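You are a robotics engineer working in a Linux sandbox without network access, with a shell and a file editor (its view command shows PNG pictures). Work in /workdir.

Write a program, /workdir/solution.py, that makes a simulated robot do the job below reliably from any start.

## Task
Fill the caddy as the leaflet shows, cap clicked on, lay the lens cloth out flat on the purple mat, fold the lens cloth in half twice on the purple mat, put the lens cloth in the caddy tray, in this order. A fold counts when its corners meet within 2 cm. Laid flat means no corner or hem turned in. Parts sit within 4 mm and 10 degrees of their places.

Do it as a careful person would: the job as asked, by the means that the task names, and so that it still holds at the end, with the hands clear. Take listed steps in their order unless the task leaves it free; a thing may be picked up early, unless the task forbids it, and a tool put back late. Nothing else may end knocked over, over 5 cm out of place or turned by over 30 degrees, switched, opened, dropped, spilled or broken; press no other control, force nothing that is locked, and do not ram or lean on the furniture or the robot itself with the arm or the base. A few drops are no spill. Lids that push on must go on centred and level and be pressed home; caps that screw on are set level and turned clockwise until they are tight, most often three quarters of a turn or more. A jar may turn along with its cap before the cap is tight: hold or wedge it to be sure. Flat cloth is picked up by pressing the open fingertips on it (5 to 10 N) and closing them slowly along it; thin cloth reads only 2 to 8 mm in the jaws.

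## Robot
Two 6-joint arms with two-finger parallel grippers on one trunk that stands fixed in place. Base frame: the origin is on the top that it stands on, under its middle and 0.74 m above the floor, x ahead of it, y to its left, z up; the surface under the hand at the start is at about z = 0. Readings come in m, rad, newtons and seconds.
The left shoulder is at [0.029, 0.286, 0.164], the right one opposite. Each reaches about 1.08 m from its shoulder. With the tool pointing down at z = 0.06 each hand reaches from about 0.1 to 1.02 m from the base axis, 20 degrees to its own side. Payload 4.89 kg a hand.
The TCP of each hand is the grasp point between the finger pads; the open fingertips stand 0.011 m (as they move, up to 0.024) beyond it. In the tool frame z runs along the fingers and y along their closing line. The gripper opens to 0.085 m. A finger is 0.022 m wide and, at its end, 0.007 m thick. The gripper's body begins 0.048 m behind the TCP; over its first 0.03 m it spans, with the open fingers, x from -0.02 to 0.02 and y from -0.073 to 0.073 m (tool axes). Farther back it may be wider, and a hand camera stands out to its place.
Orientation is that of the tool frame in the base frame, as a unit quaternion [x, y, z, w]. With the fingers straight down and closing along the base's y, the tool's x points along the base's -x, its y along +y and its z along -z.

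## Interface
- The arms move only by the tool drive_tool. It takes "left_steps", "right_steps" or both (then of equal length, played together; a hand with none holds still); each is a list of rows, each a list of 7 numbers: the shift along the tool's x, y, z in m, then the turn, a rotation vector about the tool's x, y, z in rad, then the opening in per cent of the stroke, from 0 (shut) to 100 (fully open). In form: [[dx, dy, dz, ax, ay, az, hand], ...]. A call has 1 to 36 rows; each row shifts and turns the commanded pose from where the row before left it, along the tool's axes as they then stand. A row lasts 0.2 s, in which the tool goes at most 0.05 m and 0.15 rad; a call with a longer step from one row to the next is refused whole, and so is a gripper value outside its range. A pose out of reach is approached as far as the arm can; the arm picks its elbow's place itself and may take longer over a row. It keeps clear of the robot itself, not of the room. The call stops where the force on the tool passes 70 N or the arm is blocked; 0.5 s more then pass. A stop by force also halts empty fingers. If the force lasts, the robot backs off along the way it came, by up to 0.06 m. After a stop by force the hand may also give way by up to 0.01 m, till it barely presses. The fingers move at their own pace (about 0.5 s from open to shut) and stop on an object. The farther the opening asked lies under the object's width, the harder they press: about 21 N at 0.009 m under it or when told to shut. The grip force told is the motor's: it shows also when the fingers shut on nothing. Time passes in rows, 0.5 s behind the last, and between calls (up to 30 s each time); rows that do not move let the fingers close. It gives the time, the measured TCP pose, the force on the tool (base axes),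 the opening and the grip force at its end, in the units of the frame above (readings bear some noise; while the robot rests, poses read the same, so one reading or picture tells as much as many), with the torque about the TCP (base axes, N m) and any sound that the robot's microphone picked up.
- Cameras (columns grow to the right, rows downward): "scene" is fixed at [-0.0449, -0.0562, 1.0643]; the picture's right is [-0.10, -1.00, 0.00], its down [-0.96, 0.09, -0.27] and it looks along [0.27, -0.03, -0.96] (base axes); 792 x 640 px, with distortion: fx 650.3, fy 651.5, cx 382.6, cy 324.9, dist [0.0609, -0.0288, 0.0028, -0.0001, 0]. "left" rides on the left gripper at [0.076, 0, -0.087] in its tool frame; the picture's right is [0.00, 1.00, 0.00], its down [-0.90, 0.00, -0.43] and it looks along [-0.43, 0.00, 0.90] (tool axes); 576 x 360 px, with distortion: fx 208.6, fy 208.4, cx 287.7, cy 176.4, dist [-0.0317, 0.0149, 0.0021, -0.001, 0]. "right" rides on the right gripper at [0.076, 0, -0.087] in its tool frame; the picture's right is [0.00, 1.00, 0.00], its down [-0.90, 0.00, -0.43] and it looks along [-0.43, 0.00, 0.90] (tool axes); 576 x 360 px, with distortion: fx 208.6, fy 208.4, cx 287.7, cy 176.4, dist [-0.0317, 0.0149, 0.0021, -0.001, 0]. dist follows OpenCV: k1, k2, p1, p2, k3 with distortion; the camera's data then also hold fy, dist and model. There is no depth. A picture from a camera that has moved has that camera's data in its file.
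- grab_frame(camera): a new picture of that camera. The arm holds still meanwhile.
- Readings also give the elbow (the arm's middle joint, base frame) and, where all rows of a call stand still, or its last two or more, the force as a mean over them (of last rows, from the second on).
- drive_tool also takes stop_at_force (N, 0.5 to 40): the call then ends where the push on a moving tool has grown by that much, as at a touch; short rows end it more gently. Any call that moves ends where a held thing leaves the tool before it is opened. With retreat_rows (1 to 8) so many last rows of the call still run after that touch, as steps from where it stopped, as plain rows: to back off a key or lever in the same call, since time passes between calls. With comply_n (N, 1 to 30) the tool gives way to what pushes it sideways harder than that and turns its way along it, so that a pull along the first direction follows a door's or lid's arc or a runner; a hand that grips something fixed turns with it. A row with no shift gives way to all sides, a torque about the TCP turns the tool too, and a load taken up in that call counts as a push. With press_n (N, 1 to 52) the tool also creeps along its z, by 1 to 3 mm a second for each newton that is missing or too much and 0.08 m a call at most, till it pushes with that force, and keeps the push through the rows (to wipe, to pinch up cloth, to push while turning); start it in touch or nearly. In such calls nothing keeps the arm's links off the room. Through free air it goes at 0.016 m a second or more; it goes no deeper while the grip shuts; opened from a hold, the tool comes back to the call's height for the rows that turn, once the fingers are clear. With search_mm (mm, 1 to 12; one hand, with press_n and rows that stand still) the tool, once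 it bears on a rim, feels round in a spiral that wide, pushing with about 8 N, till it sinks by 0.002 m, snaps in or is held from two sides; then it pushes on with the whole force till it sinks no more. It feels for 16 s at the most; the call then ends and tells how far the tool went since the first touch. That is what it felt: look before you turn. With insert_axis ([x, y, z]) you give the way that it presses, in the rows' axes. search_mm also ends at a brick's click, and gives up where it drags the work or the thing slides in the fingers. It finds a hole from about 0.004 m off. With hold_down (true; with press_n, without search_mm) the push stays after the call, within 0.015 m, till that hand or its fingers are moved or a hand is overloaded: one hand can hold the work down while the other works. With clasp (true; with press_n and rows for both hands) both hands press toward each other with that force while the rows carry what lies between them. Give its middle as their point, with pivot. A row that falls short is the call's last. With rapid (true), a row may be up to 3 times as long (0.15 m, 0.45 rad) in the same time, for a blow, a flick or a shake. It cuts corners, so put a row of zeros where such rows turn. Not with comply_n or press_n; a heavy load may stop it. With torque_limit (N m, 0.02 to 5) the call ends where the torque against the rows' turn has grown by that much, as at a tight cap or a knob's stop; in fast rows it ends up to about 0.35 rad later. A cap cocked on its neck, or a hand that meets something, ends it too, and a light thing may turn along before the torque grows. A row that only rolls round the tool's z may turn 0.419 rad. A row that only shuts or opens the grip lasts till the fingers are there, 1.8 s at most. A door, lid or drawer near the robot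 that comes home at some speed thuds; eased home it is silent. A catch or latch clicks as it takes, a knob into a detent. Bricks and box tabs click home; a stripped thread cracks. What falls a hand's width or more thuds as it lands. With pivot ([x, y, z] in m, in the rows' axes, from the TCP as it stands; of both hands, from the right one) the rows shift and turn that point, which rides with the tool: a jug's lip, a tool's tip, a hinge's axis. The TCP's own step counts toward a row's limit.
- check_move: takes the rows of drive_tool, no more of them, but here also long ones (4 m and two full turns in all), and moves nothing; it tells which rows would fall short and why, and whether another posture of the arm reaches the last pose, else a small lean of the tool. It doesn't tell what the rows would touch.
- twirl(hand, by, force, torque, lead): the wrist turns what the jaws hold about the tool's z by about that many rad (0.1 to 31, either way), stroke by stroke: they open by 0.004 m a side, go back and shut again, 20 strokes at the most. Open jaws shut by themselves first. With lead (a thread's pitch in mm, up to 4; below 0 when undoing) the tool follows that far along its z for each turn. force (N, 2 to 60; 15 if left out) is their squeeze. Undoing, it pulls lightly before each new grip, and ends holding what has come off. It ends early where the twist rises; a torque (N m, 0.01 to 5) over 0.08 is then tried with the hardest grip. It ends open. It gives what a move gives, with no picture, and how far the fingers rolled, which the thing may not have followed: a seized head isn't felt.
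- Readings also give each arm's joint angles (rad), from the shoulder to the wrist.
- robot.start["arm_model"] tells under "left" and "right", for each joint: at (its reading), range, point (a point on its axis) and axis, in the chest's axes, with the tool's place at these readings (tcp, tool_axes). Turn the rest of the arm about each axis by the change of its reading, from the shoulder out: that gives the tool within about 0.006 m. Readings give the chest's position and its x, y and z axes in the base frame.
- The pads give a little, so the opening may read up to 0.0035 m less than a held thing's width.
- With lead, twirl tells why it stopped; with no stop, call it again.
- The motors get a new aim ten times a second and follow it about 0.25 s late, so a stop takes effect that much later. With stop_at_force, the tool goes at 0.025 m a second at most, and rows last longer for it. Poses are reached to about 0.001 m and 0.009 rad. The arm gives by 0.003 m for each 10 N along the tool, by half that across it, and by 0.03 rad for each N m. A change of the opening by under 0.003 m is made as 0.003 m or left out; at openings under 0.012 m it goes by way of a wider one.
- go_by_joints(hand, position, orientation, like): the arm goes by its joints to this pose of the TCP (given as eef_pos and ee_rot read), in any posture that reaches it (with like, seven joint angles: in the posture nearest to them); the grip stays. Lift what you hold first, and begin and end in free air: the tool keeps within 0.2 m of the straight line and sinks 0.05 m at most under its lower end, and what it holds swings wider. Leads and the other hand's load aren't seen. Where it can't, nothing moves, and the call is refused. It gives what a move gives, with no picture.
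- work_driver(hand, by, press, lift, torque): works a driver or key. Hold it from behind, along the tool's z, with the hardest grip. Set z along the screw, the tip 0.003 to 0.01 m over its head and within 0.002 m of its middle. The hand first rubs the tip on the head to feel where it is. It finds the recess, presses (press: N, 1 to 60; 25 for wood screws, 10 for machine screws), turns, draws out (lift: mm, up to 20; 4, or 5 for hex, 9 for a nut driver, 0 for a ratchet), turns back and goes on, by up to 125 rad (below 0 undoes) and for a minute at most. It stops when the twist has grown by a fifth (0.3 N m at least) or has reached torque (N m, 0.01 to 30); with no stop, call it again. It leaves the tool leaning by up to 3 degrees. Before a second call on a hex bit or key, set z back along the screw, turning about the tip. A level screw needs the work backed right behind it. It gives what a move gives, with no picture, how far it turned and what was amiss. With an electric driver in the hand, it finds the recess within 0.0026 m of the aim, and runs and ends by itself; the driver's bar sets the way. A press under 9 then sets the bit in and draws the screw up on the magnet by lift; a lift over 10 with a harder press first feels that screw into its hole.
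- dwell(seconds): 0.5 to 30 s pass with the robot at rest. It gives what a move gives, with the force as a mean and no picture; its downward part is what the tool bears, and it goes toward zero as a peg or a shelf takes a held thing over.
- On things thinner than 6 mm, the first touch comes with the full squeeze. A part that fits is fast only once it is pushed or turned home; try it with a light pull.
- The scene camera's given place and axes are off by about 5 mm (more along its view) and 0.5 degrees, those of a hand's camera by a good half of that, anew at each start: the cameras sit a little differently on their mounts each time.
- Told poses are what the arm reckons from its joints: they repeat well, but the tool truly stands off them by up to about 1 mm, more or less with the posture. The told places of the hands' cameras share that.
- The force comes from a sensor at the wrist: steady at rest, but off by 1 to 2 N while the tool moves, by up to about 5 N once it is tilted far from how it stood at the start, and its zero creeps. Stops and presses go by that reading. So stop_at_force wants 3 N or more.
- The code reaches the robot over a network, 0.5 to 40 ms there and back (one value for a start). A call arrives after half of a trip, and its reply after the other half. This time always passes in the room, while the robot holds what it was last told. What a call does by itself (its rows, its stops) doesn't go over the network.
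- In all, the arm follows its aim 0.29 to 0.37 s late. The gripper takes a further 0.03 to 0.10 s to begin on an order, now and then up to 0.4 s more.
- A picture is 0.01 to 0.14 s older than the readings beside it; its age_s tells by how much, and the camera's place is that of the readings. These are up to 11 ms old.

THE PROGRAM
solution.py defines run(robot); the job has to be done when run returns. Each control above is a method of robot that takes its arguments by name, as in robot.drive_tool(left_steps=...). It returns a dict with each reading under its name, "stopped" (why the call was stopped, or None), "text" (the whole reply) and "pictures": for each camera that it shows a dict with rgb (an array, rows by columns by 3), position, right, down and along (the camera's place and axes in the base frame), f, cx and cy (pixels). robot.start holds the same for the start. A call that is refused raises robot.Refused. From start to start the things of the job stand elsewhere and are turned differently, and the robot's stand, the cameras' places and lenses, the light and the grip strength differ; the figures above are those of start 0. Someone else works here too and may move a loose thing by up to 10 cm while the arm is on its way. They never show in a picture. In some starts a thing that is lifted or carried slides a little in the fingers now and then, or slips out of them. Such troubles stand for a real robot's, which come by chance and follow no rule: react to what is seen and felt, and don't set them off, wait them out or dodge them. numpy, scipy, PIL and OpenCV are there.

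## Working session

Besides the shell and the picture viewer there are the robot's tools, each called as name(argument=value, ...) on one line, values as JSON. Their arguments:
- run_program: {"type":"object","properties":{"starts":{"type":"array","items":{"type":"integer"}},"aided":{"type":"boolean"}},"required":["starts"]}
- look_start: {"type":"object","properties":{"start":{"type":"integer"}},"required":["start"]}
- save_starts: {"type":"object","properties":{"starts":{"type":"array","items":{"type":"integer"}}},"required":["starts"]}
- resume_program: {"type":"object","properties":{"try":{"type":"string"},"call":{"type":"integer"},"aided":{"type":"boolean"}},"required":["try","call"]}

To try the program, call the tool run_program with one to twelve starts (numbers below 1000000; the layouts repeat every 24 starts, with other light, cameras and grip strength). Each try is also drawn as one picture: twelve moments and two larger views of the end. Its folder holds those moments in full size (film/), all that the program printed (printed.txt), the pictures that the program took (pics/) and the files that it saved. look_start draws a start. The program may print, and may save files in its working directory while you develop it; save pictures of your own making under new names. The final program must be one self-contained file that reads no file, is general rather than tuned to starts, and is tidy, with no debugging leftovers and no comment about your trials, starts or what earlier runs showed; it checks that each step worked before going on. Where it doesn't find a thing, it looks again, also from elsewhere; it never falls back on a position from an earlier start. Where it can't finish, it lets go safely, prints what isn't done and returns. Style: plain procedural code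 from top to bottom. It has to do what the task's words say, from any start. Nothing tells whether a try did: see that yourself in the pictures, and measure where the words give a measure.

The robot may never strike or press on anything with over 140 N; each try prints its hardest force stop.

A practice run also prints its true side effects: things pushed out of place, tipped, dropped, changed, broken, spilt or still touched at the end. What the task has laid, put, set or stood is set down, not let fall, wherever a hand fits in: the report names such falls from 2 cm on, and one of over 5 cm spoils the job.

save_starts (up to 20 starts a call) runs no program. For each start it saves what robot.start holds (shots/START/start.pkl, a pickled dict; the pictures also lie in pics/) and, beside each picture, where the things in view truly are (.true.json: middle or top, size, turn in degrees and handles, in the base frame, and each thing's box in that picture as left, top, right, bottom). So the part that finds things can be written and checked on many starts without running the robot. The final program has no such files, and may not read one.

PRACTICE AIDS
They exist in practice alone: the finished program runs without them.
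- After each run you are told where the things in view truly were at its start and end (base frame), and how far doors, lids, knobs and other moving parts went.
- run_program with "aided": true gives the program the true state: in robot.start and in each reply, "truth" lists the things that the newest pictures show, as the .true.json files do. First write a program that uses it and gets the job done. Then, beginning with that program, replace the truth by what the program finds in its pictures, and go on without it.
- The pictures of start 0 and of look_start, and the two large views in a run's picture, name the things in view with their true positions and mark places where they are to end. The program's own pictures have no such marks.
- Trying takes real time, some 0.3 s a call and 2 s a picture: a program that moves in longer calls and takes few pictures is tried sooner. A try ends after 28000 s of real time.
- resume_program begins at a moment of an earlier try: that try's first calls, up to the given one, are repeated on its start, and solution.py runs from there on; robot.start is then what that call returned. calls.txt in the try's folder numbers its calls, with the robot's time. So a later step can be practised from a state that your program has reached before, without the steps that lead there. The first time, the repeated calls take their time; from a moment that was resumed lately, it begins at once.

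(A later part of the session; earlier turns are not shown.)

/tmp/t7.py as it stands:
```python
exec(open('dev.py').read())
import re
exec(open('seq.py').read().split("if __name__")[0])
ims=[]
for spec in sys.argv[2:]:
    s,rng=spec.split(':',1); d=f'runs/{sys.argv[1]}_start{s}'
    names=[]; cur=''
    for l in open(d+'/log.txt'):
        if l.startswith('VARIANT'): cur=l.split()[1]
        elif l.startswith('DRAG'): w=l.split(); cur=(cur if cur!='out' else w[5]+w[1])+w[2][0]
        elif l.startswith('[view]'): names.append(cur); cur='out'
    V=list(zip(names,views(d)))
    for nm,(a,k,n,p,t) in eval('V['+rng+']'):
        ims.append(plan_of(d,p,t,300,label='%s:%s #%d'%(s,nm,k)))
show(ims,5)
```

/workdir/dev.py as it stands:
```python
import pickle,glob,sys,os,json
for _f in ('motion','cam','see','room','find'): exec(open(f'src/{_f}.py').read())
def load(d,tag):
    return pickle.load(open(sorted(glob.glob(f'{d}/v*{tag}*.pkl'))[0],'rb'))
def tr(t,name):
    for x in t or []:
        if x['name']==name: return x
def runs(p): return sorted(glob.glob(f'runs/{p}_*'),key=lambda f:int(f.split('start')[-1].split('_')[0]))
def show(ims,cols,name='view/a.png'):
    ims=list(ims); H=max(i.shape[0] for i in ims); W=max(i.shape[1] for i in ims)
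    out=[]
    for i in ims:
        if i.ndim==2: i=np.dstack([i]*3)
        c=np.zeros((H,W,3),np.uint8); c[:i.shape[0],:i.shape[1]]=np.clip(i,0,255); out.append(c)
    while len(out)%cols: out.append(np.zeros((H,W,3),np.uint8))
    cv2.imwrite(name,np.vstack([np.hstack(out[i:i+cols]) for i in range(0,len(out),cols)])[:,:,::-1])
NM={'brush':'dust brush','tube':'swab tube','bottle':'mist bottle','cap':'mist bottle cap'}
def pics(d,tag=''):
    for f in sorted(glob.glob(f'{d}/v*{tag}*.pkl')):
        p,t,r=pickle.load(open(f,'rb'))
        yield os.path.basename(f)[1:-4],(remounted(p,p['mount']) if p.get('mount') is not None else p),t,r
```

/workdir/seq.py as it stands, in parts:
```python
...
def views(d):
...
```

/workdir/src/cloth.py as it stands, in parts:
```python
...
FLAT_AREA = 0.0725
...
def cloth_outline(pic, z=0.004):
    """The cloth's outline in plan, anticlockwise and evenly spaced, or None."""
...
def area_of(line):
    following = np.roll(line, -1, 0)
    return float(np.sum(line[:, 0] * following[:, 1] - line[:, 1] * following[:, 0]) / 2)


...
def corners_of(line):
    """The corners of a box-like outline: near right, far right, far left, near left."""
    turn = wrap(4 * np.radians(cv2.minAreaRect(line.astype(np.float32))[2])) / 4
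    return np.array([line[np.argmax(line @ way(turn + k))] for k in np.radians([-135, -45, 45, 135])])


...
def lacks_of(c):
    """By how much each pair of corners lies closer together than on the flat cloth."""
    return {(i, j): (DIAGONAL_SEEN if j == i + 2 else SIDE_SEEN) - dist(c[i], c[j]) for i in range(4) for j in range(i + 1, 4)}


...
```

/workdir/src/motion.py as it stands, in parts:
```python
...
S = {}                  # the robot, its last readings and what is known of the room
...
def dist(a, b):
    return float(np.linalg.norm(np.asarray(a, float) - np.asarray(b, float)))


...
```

View /workdir/view/a.png

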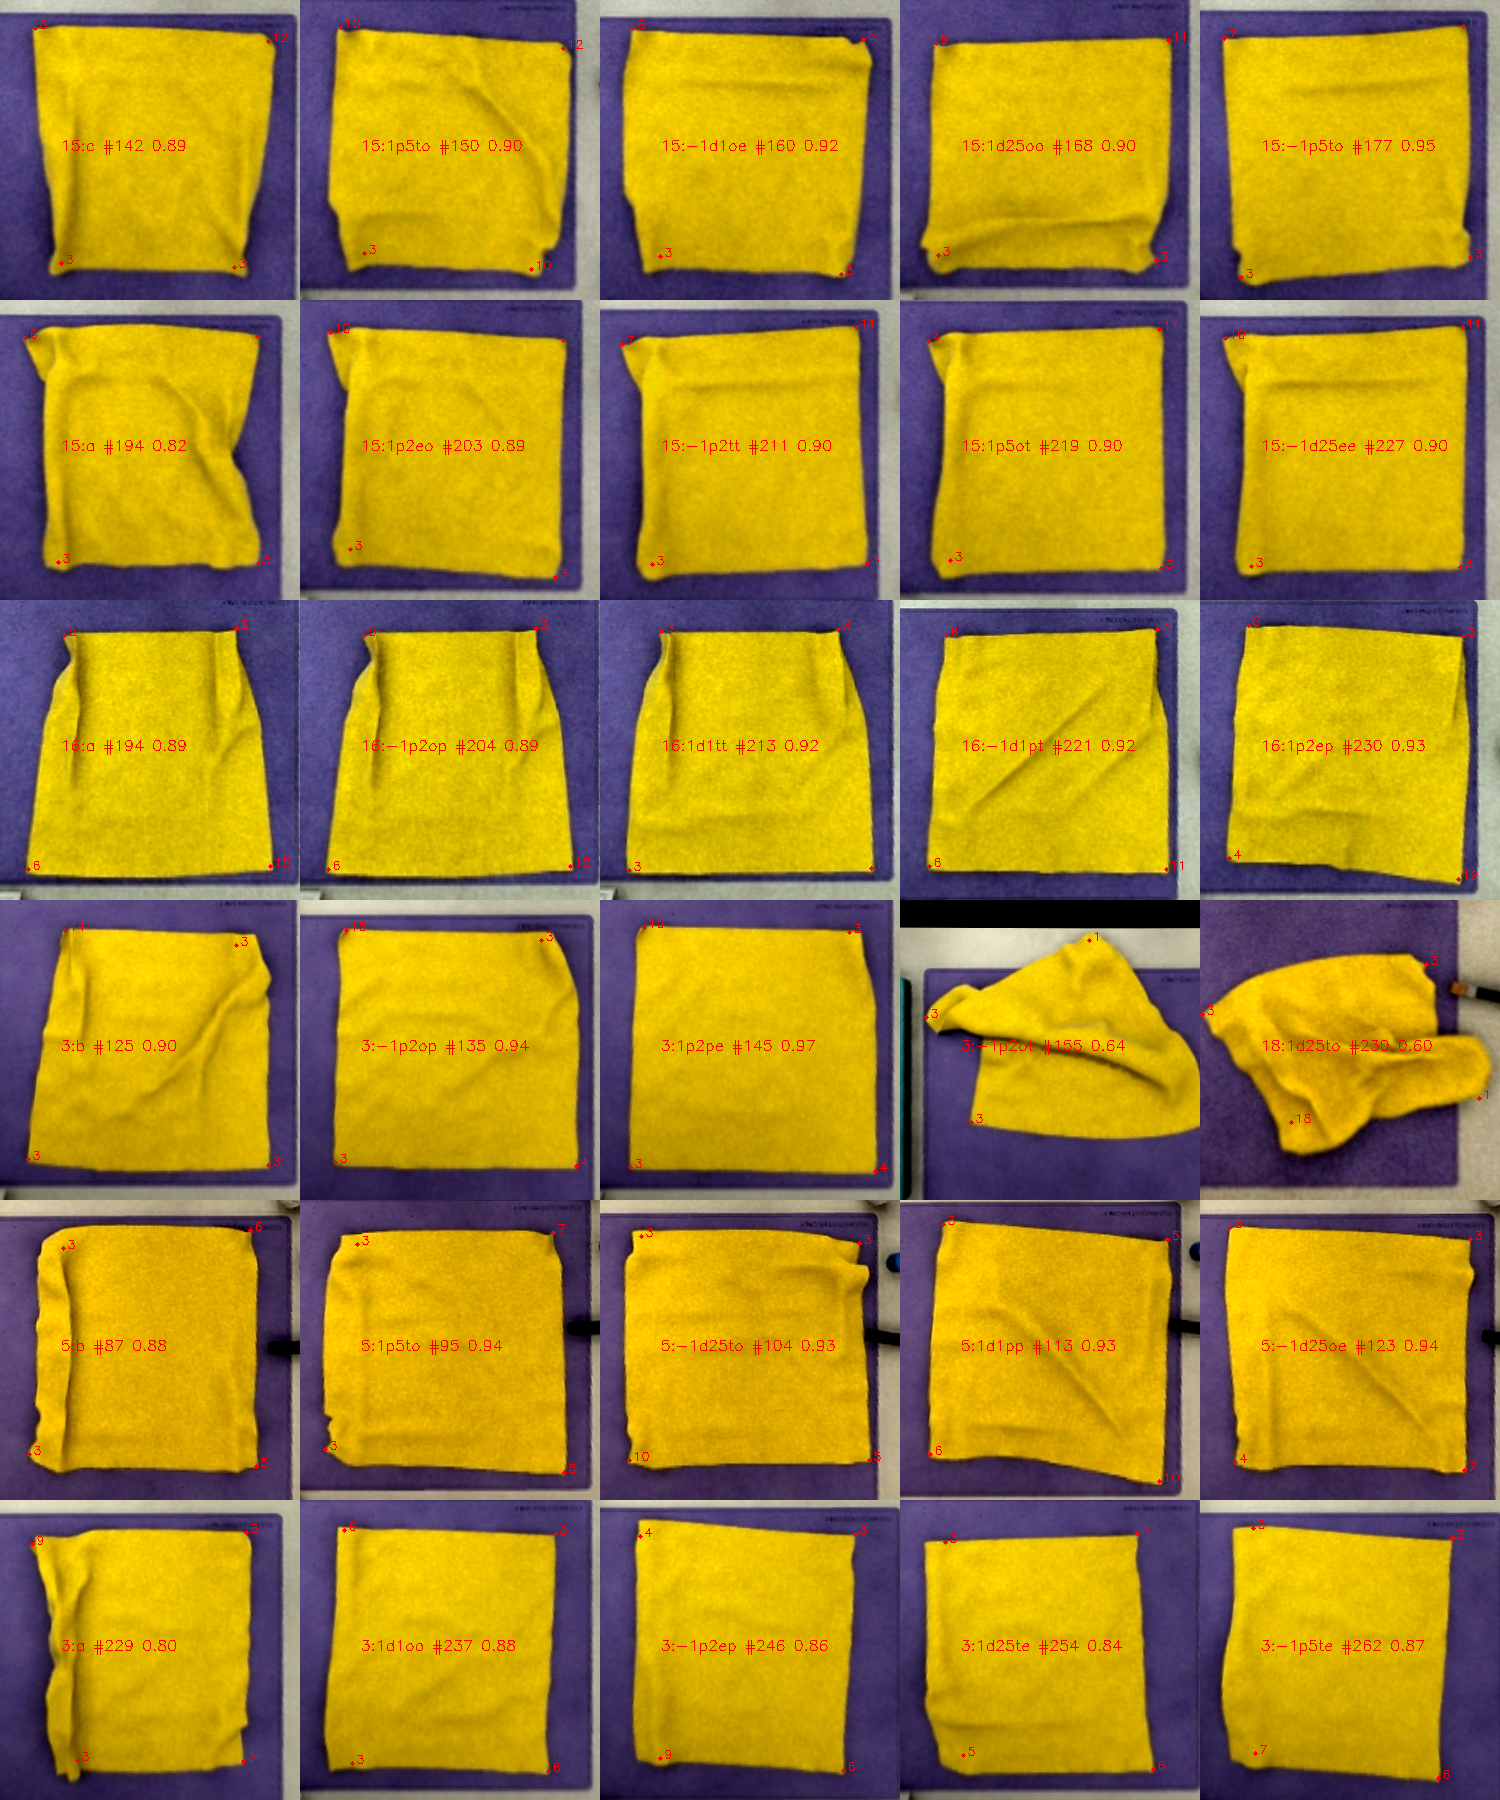

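```bash
cd /workdir && cat /tmp/t4.py | head -40; cat > /tmp/t10.py <<'E'
exec(open('dev.py').read())
exec(open('src/cloth.py').read())
exec(open('seq.py').read().split("if __name__")[0])
def blunt(line,c):
    out=[]
    for k in range(4):
        i=np.argmin(np.linalg.norm(line-c[k],axis=1)); L=[]
        for s in (1,-1):
            P=line[(i+s*np.arange(9,26))%len(line)]; m=P.mean(0); u=np.linalg.svd(P-m)[2][0]; L.append((m,u))
        t=np.linalg.solve(np.array([L[0][1],-L[1][1]]).T,L[1][0]-L[0][0]); x=L[0][0]+t[0]*L[0][1]
        out.append(np.linalg.norm(line-x,axis=1).min())
    return out
rows=[]
for d in runs(sys.argv[1]):
    S['mat']=pickle.load(open(sorted(glob.glob(d+'/state_*.pkl'))[-1],'rb'))['mat']
    for a,k,n,p,t in views(d):
        c=tr(t,'lens cloth'); line=cloth_outline(p)
        if line is None or area_of(line)<0.955*FLAT_AREA: continue
        K=np.array(c['own_corners']); cs=corners_of(line)
        K=K[[np.argmin(np.linalg.norm(K[:,:2]-x,axis=1)) for x in cs]]
        tl=max((0.275*(2**.5 if j==i+2 else 1)-dist(K[i,:2],K[j,:2])) for i in range(4) for j in range(i+1,4))
        o=[-1000*cv2.pointPolygonTest(line.astype(np.float32),(float(x),float(y)),True) for x,y,z in K]
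        hull=cv2.contourArea(cv2.convexHull(line.astype(np.float32)))
        rows.append((1000*tl,c['lies_open'],area_of(line)/FLAT_AREA,1000*max(lacks_of(cs).values()),1000*max(blunt(line,cs)),min(o),1000*K[:,2].max(),1000*c['top_z'],int(d.split('start')[-1]),k))
for r in sorted(rows): print('true lack %4.1f open %.2f | area %.3f lack %4.1f blunt %4.1f | out %3.0f cz %2.0f top %2.0f  %d #%d'%r)
E
python3 /tmp/t10.py 036
```

```text
exec(open('seq.py').read().split("if __name__")[0])
for f in ('parts','cloth'): exec(open(f'src/{f}.py').read())
def blunt(line,i):
    fits=[]
    for sense in (1,-1):
        pts=line[(i+sense*np.arange(9,26))%len(line)]
        m=pts.mean(0); u=np.linalg.svd(pts-m)[2][0]; fits.append((m,u))
    (m1,u1),(m2,u2)=fits
    s=np.linalg.solve(np.c_[u1,-u2],m2-m1); x=m1+s[0]*u1
    return x, np.linalg.norm(line-x,axis=1).min()
rows=[]
for d in runs('033'):
    S['mat']=pickle.load(open(sorted(glob.glob(d+'/state_*.pkl'))[-1],'rb'))['mat']
    for a,k,n,p,t in views(d):
        T=tr(t,'lens cloth')
        if T['lies_open']<0.935: continue
        line=cloth_outline(p); c=corners_of(line); oc=np.array(T['own_corners'])
        oc=oc[[np.argmin(np.linalg.norm(oc[:,:2]-x,axis=1)) for x in c]]
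        ins=[1000*cv2.pointPolygonTest(line.astype(np.float32),(float(x),float(y)),True) for x,y,_ in oc]
        bl=[1000*blunt(line,np.argmin(np.linalg.norm(line-x,axis=1)))[1] for x in c]
        tl=[1000*((.389 if j==i+2 else .275)-dist(oc[i,:2],oc[j,:2])) for i in range(4) for j in range(i+1,4)]
        rows.append((max(tl),'%2s:%s %.2f a%.3f true %s seen %s in %s blunt %s'%(d.split('start')[-1],n[:3],T['lies_open'],area_of(line)/FLAT_AREA,np.round(tl).astype(int),np.round(1000*np.array(list(lacks_of(c).values()))).astype(int),np.round(ins).astype(int),np.round(bl).astype(int))))
for r in sorted(rows): print(r[1])
true lack  1.0 open 1.00 | area 1.021 lack  0.6 blunt  9.7 | out   4 cz 10 top 10  22 #105
true lack  1.0 open 1.00 | area 1.020 lack  0.2 blunt  5.2 | out   5 cz  3 top  8  8 #201
true lack  2.5 open 1.00 | area 1.009 lack  0.8 blunt  5.7 | out   4 cz  3 top  9  8 #124
true lack  2.8 open 0.99 | area 1.013 lack  1.2 blunt  7.0 | out   4 cz  3 top  8  8 #134
true lack  3.0 open 1.00 | area 1.011 lack  2.8 blunt  5.1 | out   4 cz  3 top  8  8 #192
true lack  3.8 open 0.99 | area 1.006 lack  1.6 blunt  9.2 | out   4 cz  6 top  9  5 #165
true lack  3.9 open 0.98 | area 1.006 lack  1.1 blunt  4.0 | out   5 cz  7 top 10  23 #101
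true lack  4.0 open 1.00 | area 1.014 lack  3.5 blunt  3.4 | out   4 cz  7 top  9  23 #119
true lack  4.0 open 0.98 | area 1.009 lack  2.2 blunt  7.0 | out   4 cz  3 top 10  8 #183
true lack  4.0 open 1.00 | area 1.001 lack  2.4 blunt  7.1 | out   4 cz  7 top 10  23 #197
true lack  4.1 open 1.00 | area 1.013 lack  2.3 blunt  5.3 | out   4 cz  7 top 13  23 #189
true lack  4.2 open 1.00 | area 1.000 lack  0.9 blunt  4.7 | out   3 cz  9 top  9  23 #247
true lack  4.4 open 1.00 | area 1.006 lack  2.1 blunt  4.7 | out   4 cz  7 top 10  23 #92
true lack  4.5 open 0.99 | area 1.003 lack  5.5 blunt  8.5 | out   5 cz  8 top 12  5 #265
true lack  4.6 open 1.00 | area 1.011 lack  2.6 blunt  7.3 | out   4 cz  5 top 10  5 #233
true lack  4.9 open 1.00 | area 1.008 lack  0.3 blunt  4.2 | out   4 cz  8 top  9  23 #237
true lack  5.0 open 0.98 | area 1.002 lack  4.3 blunt  5.5 | out   5 cz  3 top 10  8 #143
true lack  5.0 open 1.00 | area 1.015 lack  6.2 blunt  5.1 | out   4 cz 12 top 14  22 #86
true lack  5.3 open 0.98 | area 0.999 lack  3.3 blunt  4.3 | out   4 cz  7 top 10  23 #110
true lack  5.3 open 1.00 | area 1.015 lack  2.7 blunt  6.1 | out   3 cz 12 top 12  16 #105
true lack  6.0 open 1.00 | area 1.006 lack  5.8 blunt  5.9 | out   5 cz  5 top 11  5 #174
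true lack  6.3 open 0.98 | area 1.016 lack -0.1 blunt  9.5 | out   1 cz 13 top 13  16 #86
true lack  6.3 open 1.00 | area 0.995 lack  4.4 blunt  6.0 | out   5 cz  9 top 13  13 #160
true lack  6.3 open 1.00 | area 0.999 lack  3.0 blunt  4.7 | out   4 cz  8 top 10  23 #256
true lack  6.3 open 0.99 | area 1.007 lack  6.7 blunt  5.5 | out   3 cz 10 top 19  23 #171
true lack  6.6 open 1.00 | area 1.010 lack  2.4 blunt  9.2 | out   1 cz 12 top 12  16 #166
true lack  6.7 open 0.99 | area 1.007 lack  3.1 blunt  5.3 | out   5 cz  8 top 12  23 #229
true lack  7.0 open 1.00 | area 1.000 lack  6.2 blunt  5.9 | out   5 cz  3 top 12  8 #115
true lack  7.4 open 0.98 | area 0.989 lack  5.5 blunt  7.5 | out   4 cz  3 top 10  8 #174
true lack  7.5 open 1.00 | area 1.007 lack  2.5 blunt  6.1 | out   2 cz 13 top 13  16 #95
true lack  7.7 open 0.98 | area 0.983 lack  5.9 blunt  3.7 | out   3 cz  7 top 11  23 #84
true lack  7.8 open 0.99 | area 1.004 lack  6.5 blunt  5.1 | out   4 cz  9 top 14  5 #224
true lack  8.6 open 0.98 | area 1.000 lack  7.3 blunt  5.6 | out   4 cz  8 top 15  5 #206
true lack  9.0 open 1.00 | area 1.010 lack  4.7 blunt 14.6 | out   3 cz 10 top 12  18 #180
true lack  9.0 open 0.97 | area 0.989 lack  5.1 blunt  5.0 | out   4 cz 11 top 12  13 #101
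true lack  9.9 open 1.00 | area 0.999 lack  4.3 blunt  8.8 | out   0 cz 12 top 12  15 #119
true lack 10.3 open 1.00 | area 1.011 lack -0.1 blunt  6.3 | out  -1 cz 23 top 23  4 #131
true lack 10.5 open 0.98 | area 0.991 lack  7.7 blunt  5.7 | out   5 cz  6 top 13  5 #156
true lack 10.7 open 0.99 | area 1.010 lack  7.9 blunt  4.9 | out   3 cz  6 top 17  22 #96
true lack 11.3 open 1.00 | area 1.007 lack -0.5 blunt  6.0 | out  -1 cz 22 top 22  4 #122
true lack 12.0 open 0.99 | area 1.004 lack  4.5 blunt  5.2 | out   3 cz 15 top 15  13 #209
true lack 12.0 open 0.95 | area 0.959 lack 14.4 blunt  9.2 | out   5 cz  6 top 17  5 #256
true lack 12.6 open 0.99 | area 1.004 lack  4.6 blunt  5.2 | out  -2 cz 22 top 22  4 #113
true lack 12.7 open 0.98 | area 0.980 lack 12.1 blunt  6.4 | out   4 cz  6 top 16  5 #147
true lack 12.8 open 0.97 | area 0.966 lack 12.2 blunt 12.4 | out   4 cz  3 top 22  8 #166
true lack 13.3 open 0.97 | area 0.986 lack 10.4 blunt  6.1 | out   4 cz  9 top 14  5 #216
true lack 14.0 open 0.98 | area 0.989 lack  9.7 blunt  8.7 | out  -0 cz 12 top 14  15 #100
true lack 14.6 open 0.97 | area 0.979 lack 11.1 blunt  4.4 | out   4 cz  7 top 21  13 #255
true lack 14.7 open 0.99 | area 1.001 lack  8.3 blunt  7.2 | out  -1 cz 12 top 14  15 #109
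true lack 15.0 open 0.95 | area 0.967 lack 19.2 blunt  9.9 | out   4 cz 11 top 17  15 #177
true lack 15.0 open 0.99 | area 1.013 lack 11.4 blunt  8.6 | out   4 cz  6 top 17  22 #165
true lack 15.0 open 0.95 | area 0.968 lack 12.6 blunt  4.5 | out   2 cz 11 top 21  23 #163
true lack 15.5 open 0.99 | area 1.003 lack 15.9 blunt  6.6 | out   4 cz  8 top 11  18 #171
true lack 16.0 open 0.99 | area 1.000 lack 17.4 blunt  3.8 | out   5 cz  8 top 26  23 #180
true lack 17.6 open 0.97 | area 0.984 lack 12.2 blunt  6.7 | out   2 cz  7 top 18  23 #220
true lack 17.6 open 0.98 | area 1.000 lack 10.7 blunt 15.2 | out   3 cz 10 top 14  18 #126
true lack 18.4 open 0.99 | area 1.008 lack  4.1 blunt 11.8 | out  -4 cz 15 top 15  13 #219
true lack 19.4 open 0.97 | area 0.986 lack 12.7 blunt  3.4 | out   3 cz 14 top 17  13 #193
true lack 19.8 open 0.97 | area 0.991 lack 18.5 blunt  5.4 | out   3 cz 10 top 11  18 #136
true lack 21.7 open 0.97 | area 0.974 lack 16.0 blunt  4.0 | out   5 cz  9 top 21  13 #133
true lack 22.6 open 0.98 | area 0.993 lack 22.0 blunt  2.8 | out   4 cz  9 top 11  18 #189
true lack 23.2 open 0.96 | area 0.977 lack 12.4 blunt  6.4 | out  -2 cz 27 top 27  4 #104
true lack 24.0 open 0.95 | area 0.965 lack 21.5 blunt  6.9 | out   5 cz  9 top 15  3 #105
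true lack 25.2 open 0.95 | area 0.957 lack 26.8 blunt 13.2 | out   5 cz  7 top 15  18 #163
true lack 26.8 open 0.97 | area 0.979 lack 17.4 blunt 10.3 | out  -5 cz 13 top 16  13 #141
true lack 27.2 open 0.98 | area 0.992 lack 11.3 blunt  9.0 | out  -6 cz 14 top 14  13 #201
true lack 29.0 open 0.96 | area 0.971 lack 23.6 blunt  4.2 | out   2 cz 11 top 16  16 #156
true lack 30.0 open 0.96 | area 0.972 lack 15.5 blunt  7.6 | out  -1 cz  9 top 15  3 #96
true lack 30.9 open 0.96 | area 0.975 lack 18.2 blunt  4.6 | out  -2 cz 21 top 21  4 #217
true lack 31.8 open 0.98 | area 0.981 lack 27.3 blunt  5.1 | out   1 cz 12 top 17  16 #147
true lack 33.0 open 0.97 | area 0.986 lack 18.2 blunt  7.7 | out  -3 cz 24 top 24  4 #226
true lack 36.6 open 0.97 | area 0.989 lack 16.4 blunt  8.7 | out -10 cz  7 top 19  22 #146
true lack 37.0 open 0.96 | area 0.966 lack 22.9 blunt  8.9 | out  -4 cz  9 top 16  3 #86
true lack 41.5 open 0.97 | area 0.981 lack 27.6 blunt  6.4 | out  -6 cz 24 top 24  4 #173
true lack 41.9 open 0.97 | area 0.989 lack 22.6 blunt  6.2 | out  -0 cz 15 top 16  3 #145
true lack 44.0 open 0.95 | area 0.968 lack 29.7 blunt  6.1 | out -14 cz  6 top 18  22 #155
true lack 50.0 open 0.97 | area 1.010 lack 18.4 blunt 10.9 | out -15 cz  7 top 14  22 #230
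true lack 53.7 open 0.94 | area 0.963 lack 25.3 blunt  5.2 | out -16 cz  6 top 24  22 #138
true lack 54.9 open 0.99 | area 0.995 lack 19.4 blunt  9.6 | out  -8 cz  7 top 20  22 #222
true lack 55.7 open 0.94 | area 0.969 lack 32.2 blunt  8.1 | out  -9 cz  7 top 18  22 #214
true lack 55.7 open 0.95 | area 0.970 lack 34.1 blunt  5.8 | out  -6 cz 15 top 24  3 #204
true lack 56.9 open 0.94 | area 0.956 lack 29.9 blunt  6.4 | out -12 cz 26 top 26  4 #163
```

```bash
cd /workdir && grep -B3 "\[view\] #155" runs/036_start3/log.txt | cut -c1-190; grep -B3 "\[view\] #230" runs/036_start18/log.txt | cut -c1-190; echo; grep -h "^\[drawn\]" runs/036_*/log.txt | awk '{print $NF}' | sort -n | uniq -c | tail -8; grep -B2 -A1 "STOP.*force" runs/036_start8/log.txt | cut -c1-200; python3 /tmp/t7.py 036 22:20:25 13:16:20 4:8:9 4:6:8 16:3:6 && echo ok
```

```text
DRAG p2 one 0.01 left -1 hand 34.4 cloth 9.5 after -8.1 f0 7.3 fn 2.2 ft 3.4 dz -1.6 off 3.4 area 0.989
DRAG p2 two 0.01 right -1 hand 31.4 cloth 21.6 after 24.4 f0 3.0 fn 1.9 ft 4.9 dz 0.4 off 0.8 area 0.989
[drawn] #153 t=290/1028 l 265 49 77 h-1.6 w30.0 | r 268 -202 77 h-1.6 w30.4  C 487 -199 3, 233 -209 55, 265 43 17, 486 74 4 open 0.87 top 56
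[view] #155 t=294/1035 l 461 290 300 h-1.6 w84.8 | r 369 -90 360 h-0.0 w85.1  C 389 -215 3, 270 -266 3, 183 -81 1, 387 59 3 open 0.64 top 39
DRAG d25 two 0.004 left 1 hand 50.4 cloth 25.5 after 44.9 f0 2.8 fn 1.4 ft 20.8 dz -2.2 off 5.6 area 0.844
DRAG d25 one 0.004 right 1 hand 34.9 cloth 16.7 after -3.1 f0 2.1 fn 1.1 ft 19.4 dz -1.7 off 2.6 area 0.844
[drawn] #228 t=482/1510 l 492 142 78 h-1.6 w30.4 | r 495 -93 80 h-1.6 w29.7  C 291 -114 3, 492 -88 11, 503 167 13, 294 152 5 open 0.77 top 66
[view] #230 t=485/1515 l 463 390 307 h-1.6 w85.1 | r 370 7 359 h0.0 w85.1  C 349 -101 3, 472 -1 18, 445 213 1, 293 152 3 open 0.60 top 32

      2 51
      3 53
      2 54
      1 55
      2 56
      1 59
      2 66
      1 67
plan 7.6 -1
VARIANT a False
  #36 t=74 STOP stopped in row 3 (right hand): the force on the tool passed its limit at 70 N (the readings are from after the stop); the commanded pose is now the measured one []
[pinch] #40 t=81/383 l 288 60 45 h2.1 w2.5 | r 315 -155 46 h0.6 w0.0  C 371 -154 3, 401 -26 3, 290 79 3, 389 -33 3 open 0.32 top 46
[pinch] #45 t=89/448 l 288 60 45 h2.1 w2.5 | r 315 -154 47 h0.6 w0.0  C 370 -157 3, 400 -21 4, 289 79 4, 389 -33 3 open 0.32 top 44
  #46 t=90 STOP stopped in row 2 (right hand): the force on the tool passed its limit at 70 N (the readings are from after the stop); the commanded pose is now the measured one []
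[pinch] #49 t=94/491 l 288 60 45 h2.1 w2.5 | r 315 -155 55 h0.6 w0.0  C 370 -157 3, 400 -21 4, 289 79 4, 389 -33 3 open 0.32 top 44
--
[taut] #83 t=174/833 l 539 95 332 h0.0 w2.5 | r 539 -32 326 h3.2 w2.5 stopped in row 3 (left hand): the force on the tool changed by as much C 574 -58 73, 534 105 63, 511 122 238, 529 -34 289 open 0.1
[laid] #86 t=181/885 l 268 82 31 h0.0 w2.5 | r 269 -31 29 h3.2 w2.5  C 529 -75 3, 503 93 3, 313 112 3, 259 -42 3 open 0.59 top 26
  #88 t=184 STOP stopped in row 3 (left hand): the force on the tool passed its limit at 76 N (the readings are from after the stop) (hand on the other arm); the commanded pose  []
[stroked] #88 t=184/892 l 267 83 29 h0.0 w12.1 | r 268 -33 29 h3.2 w12.4  C 529 -75 3, 503 93 3, 316 111 3, 258 -47 3 open 0.60 top 26
ok
```

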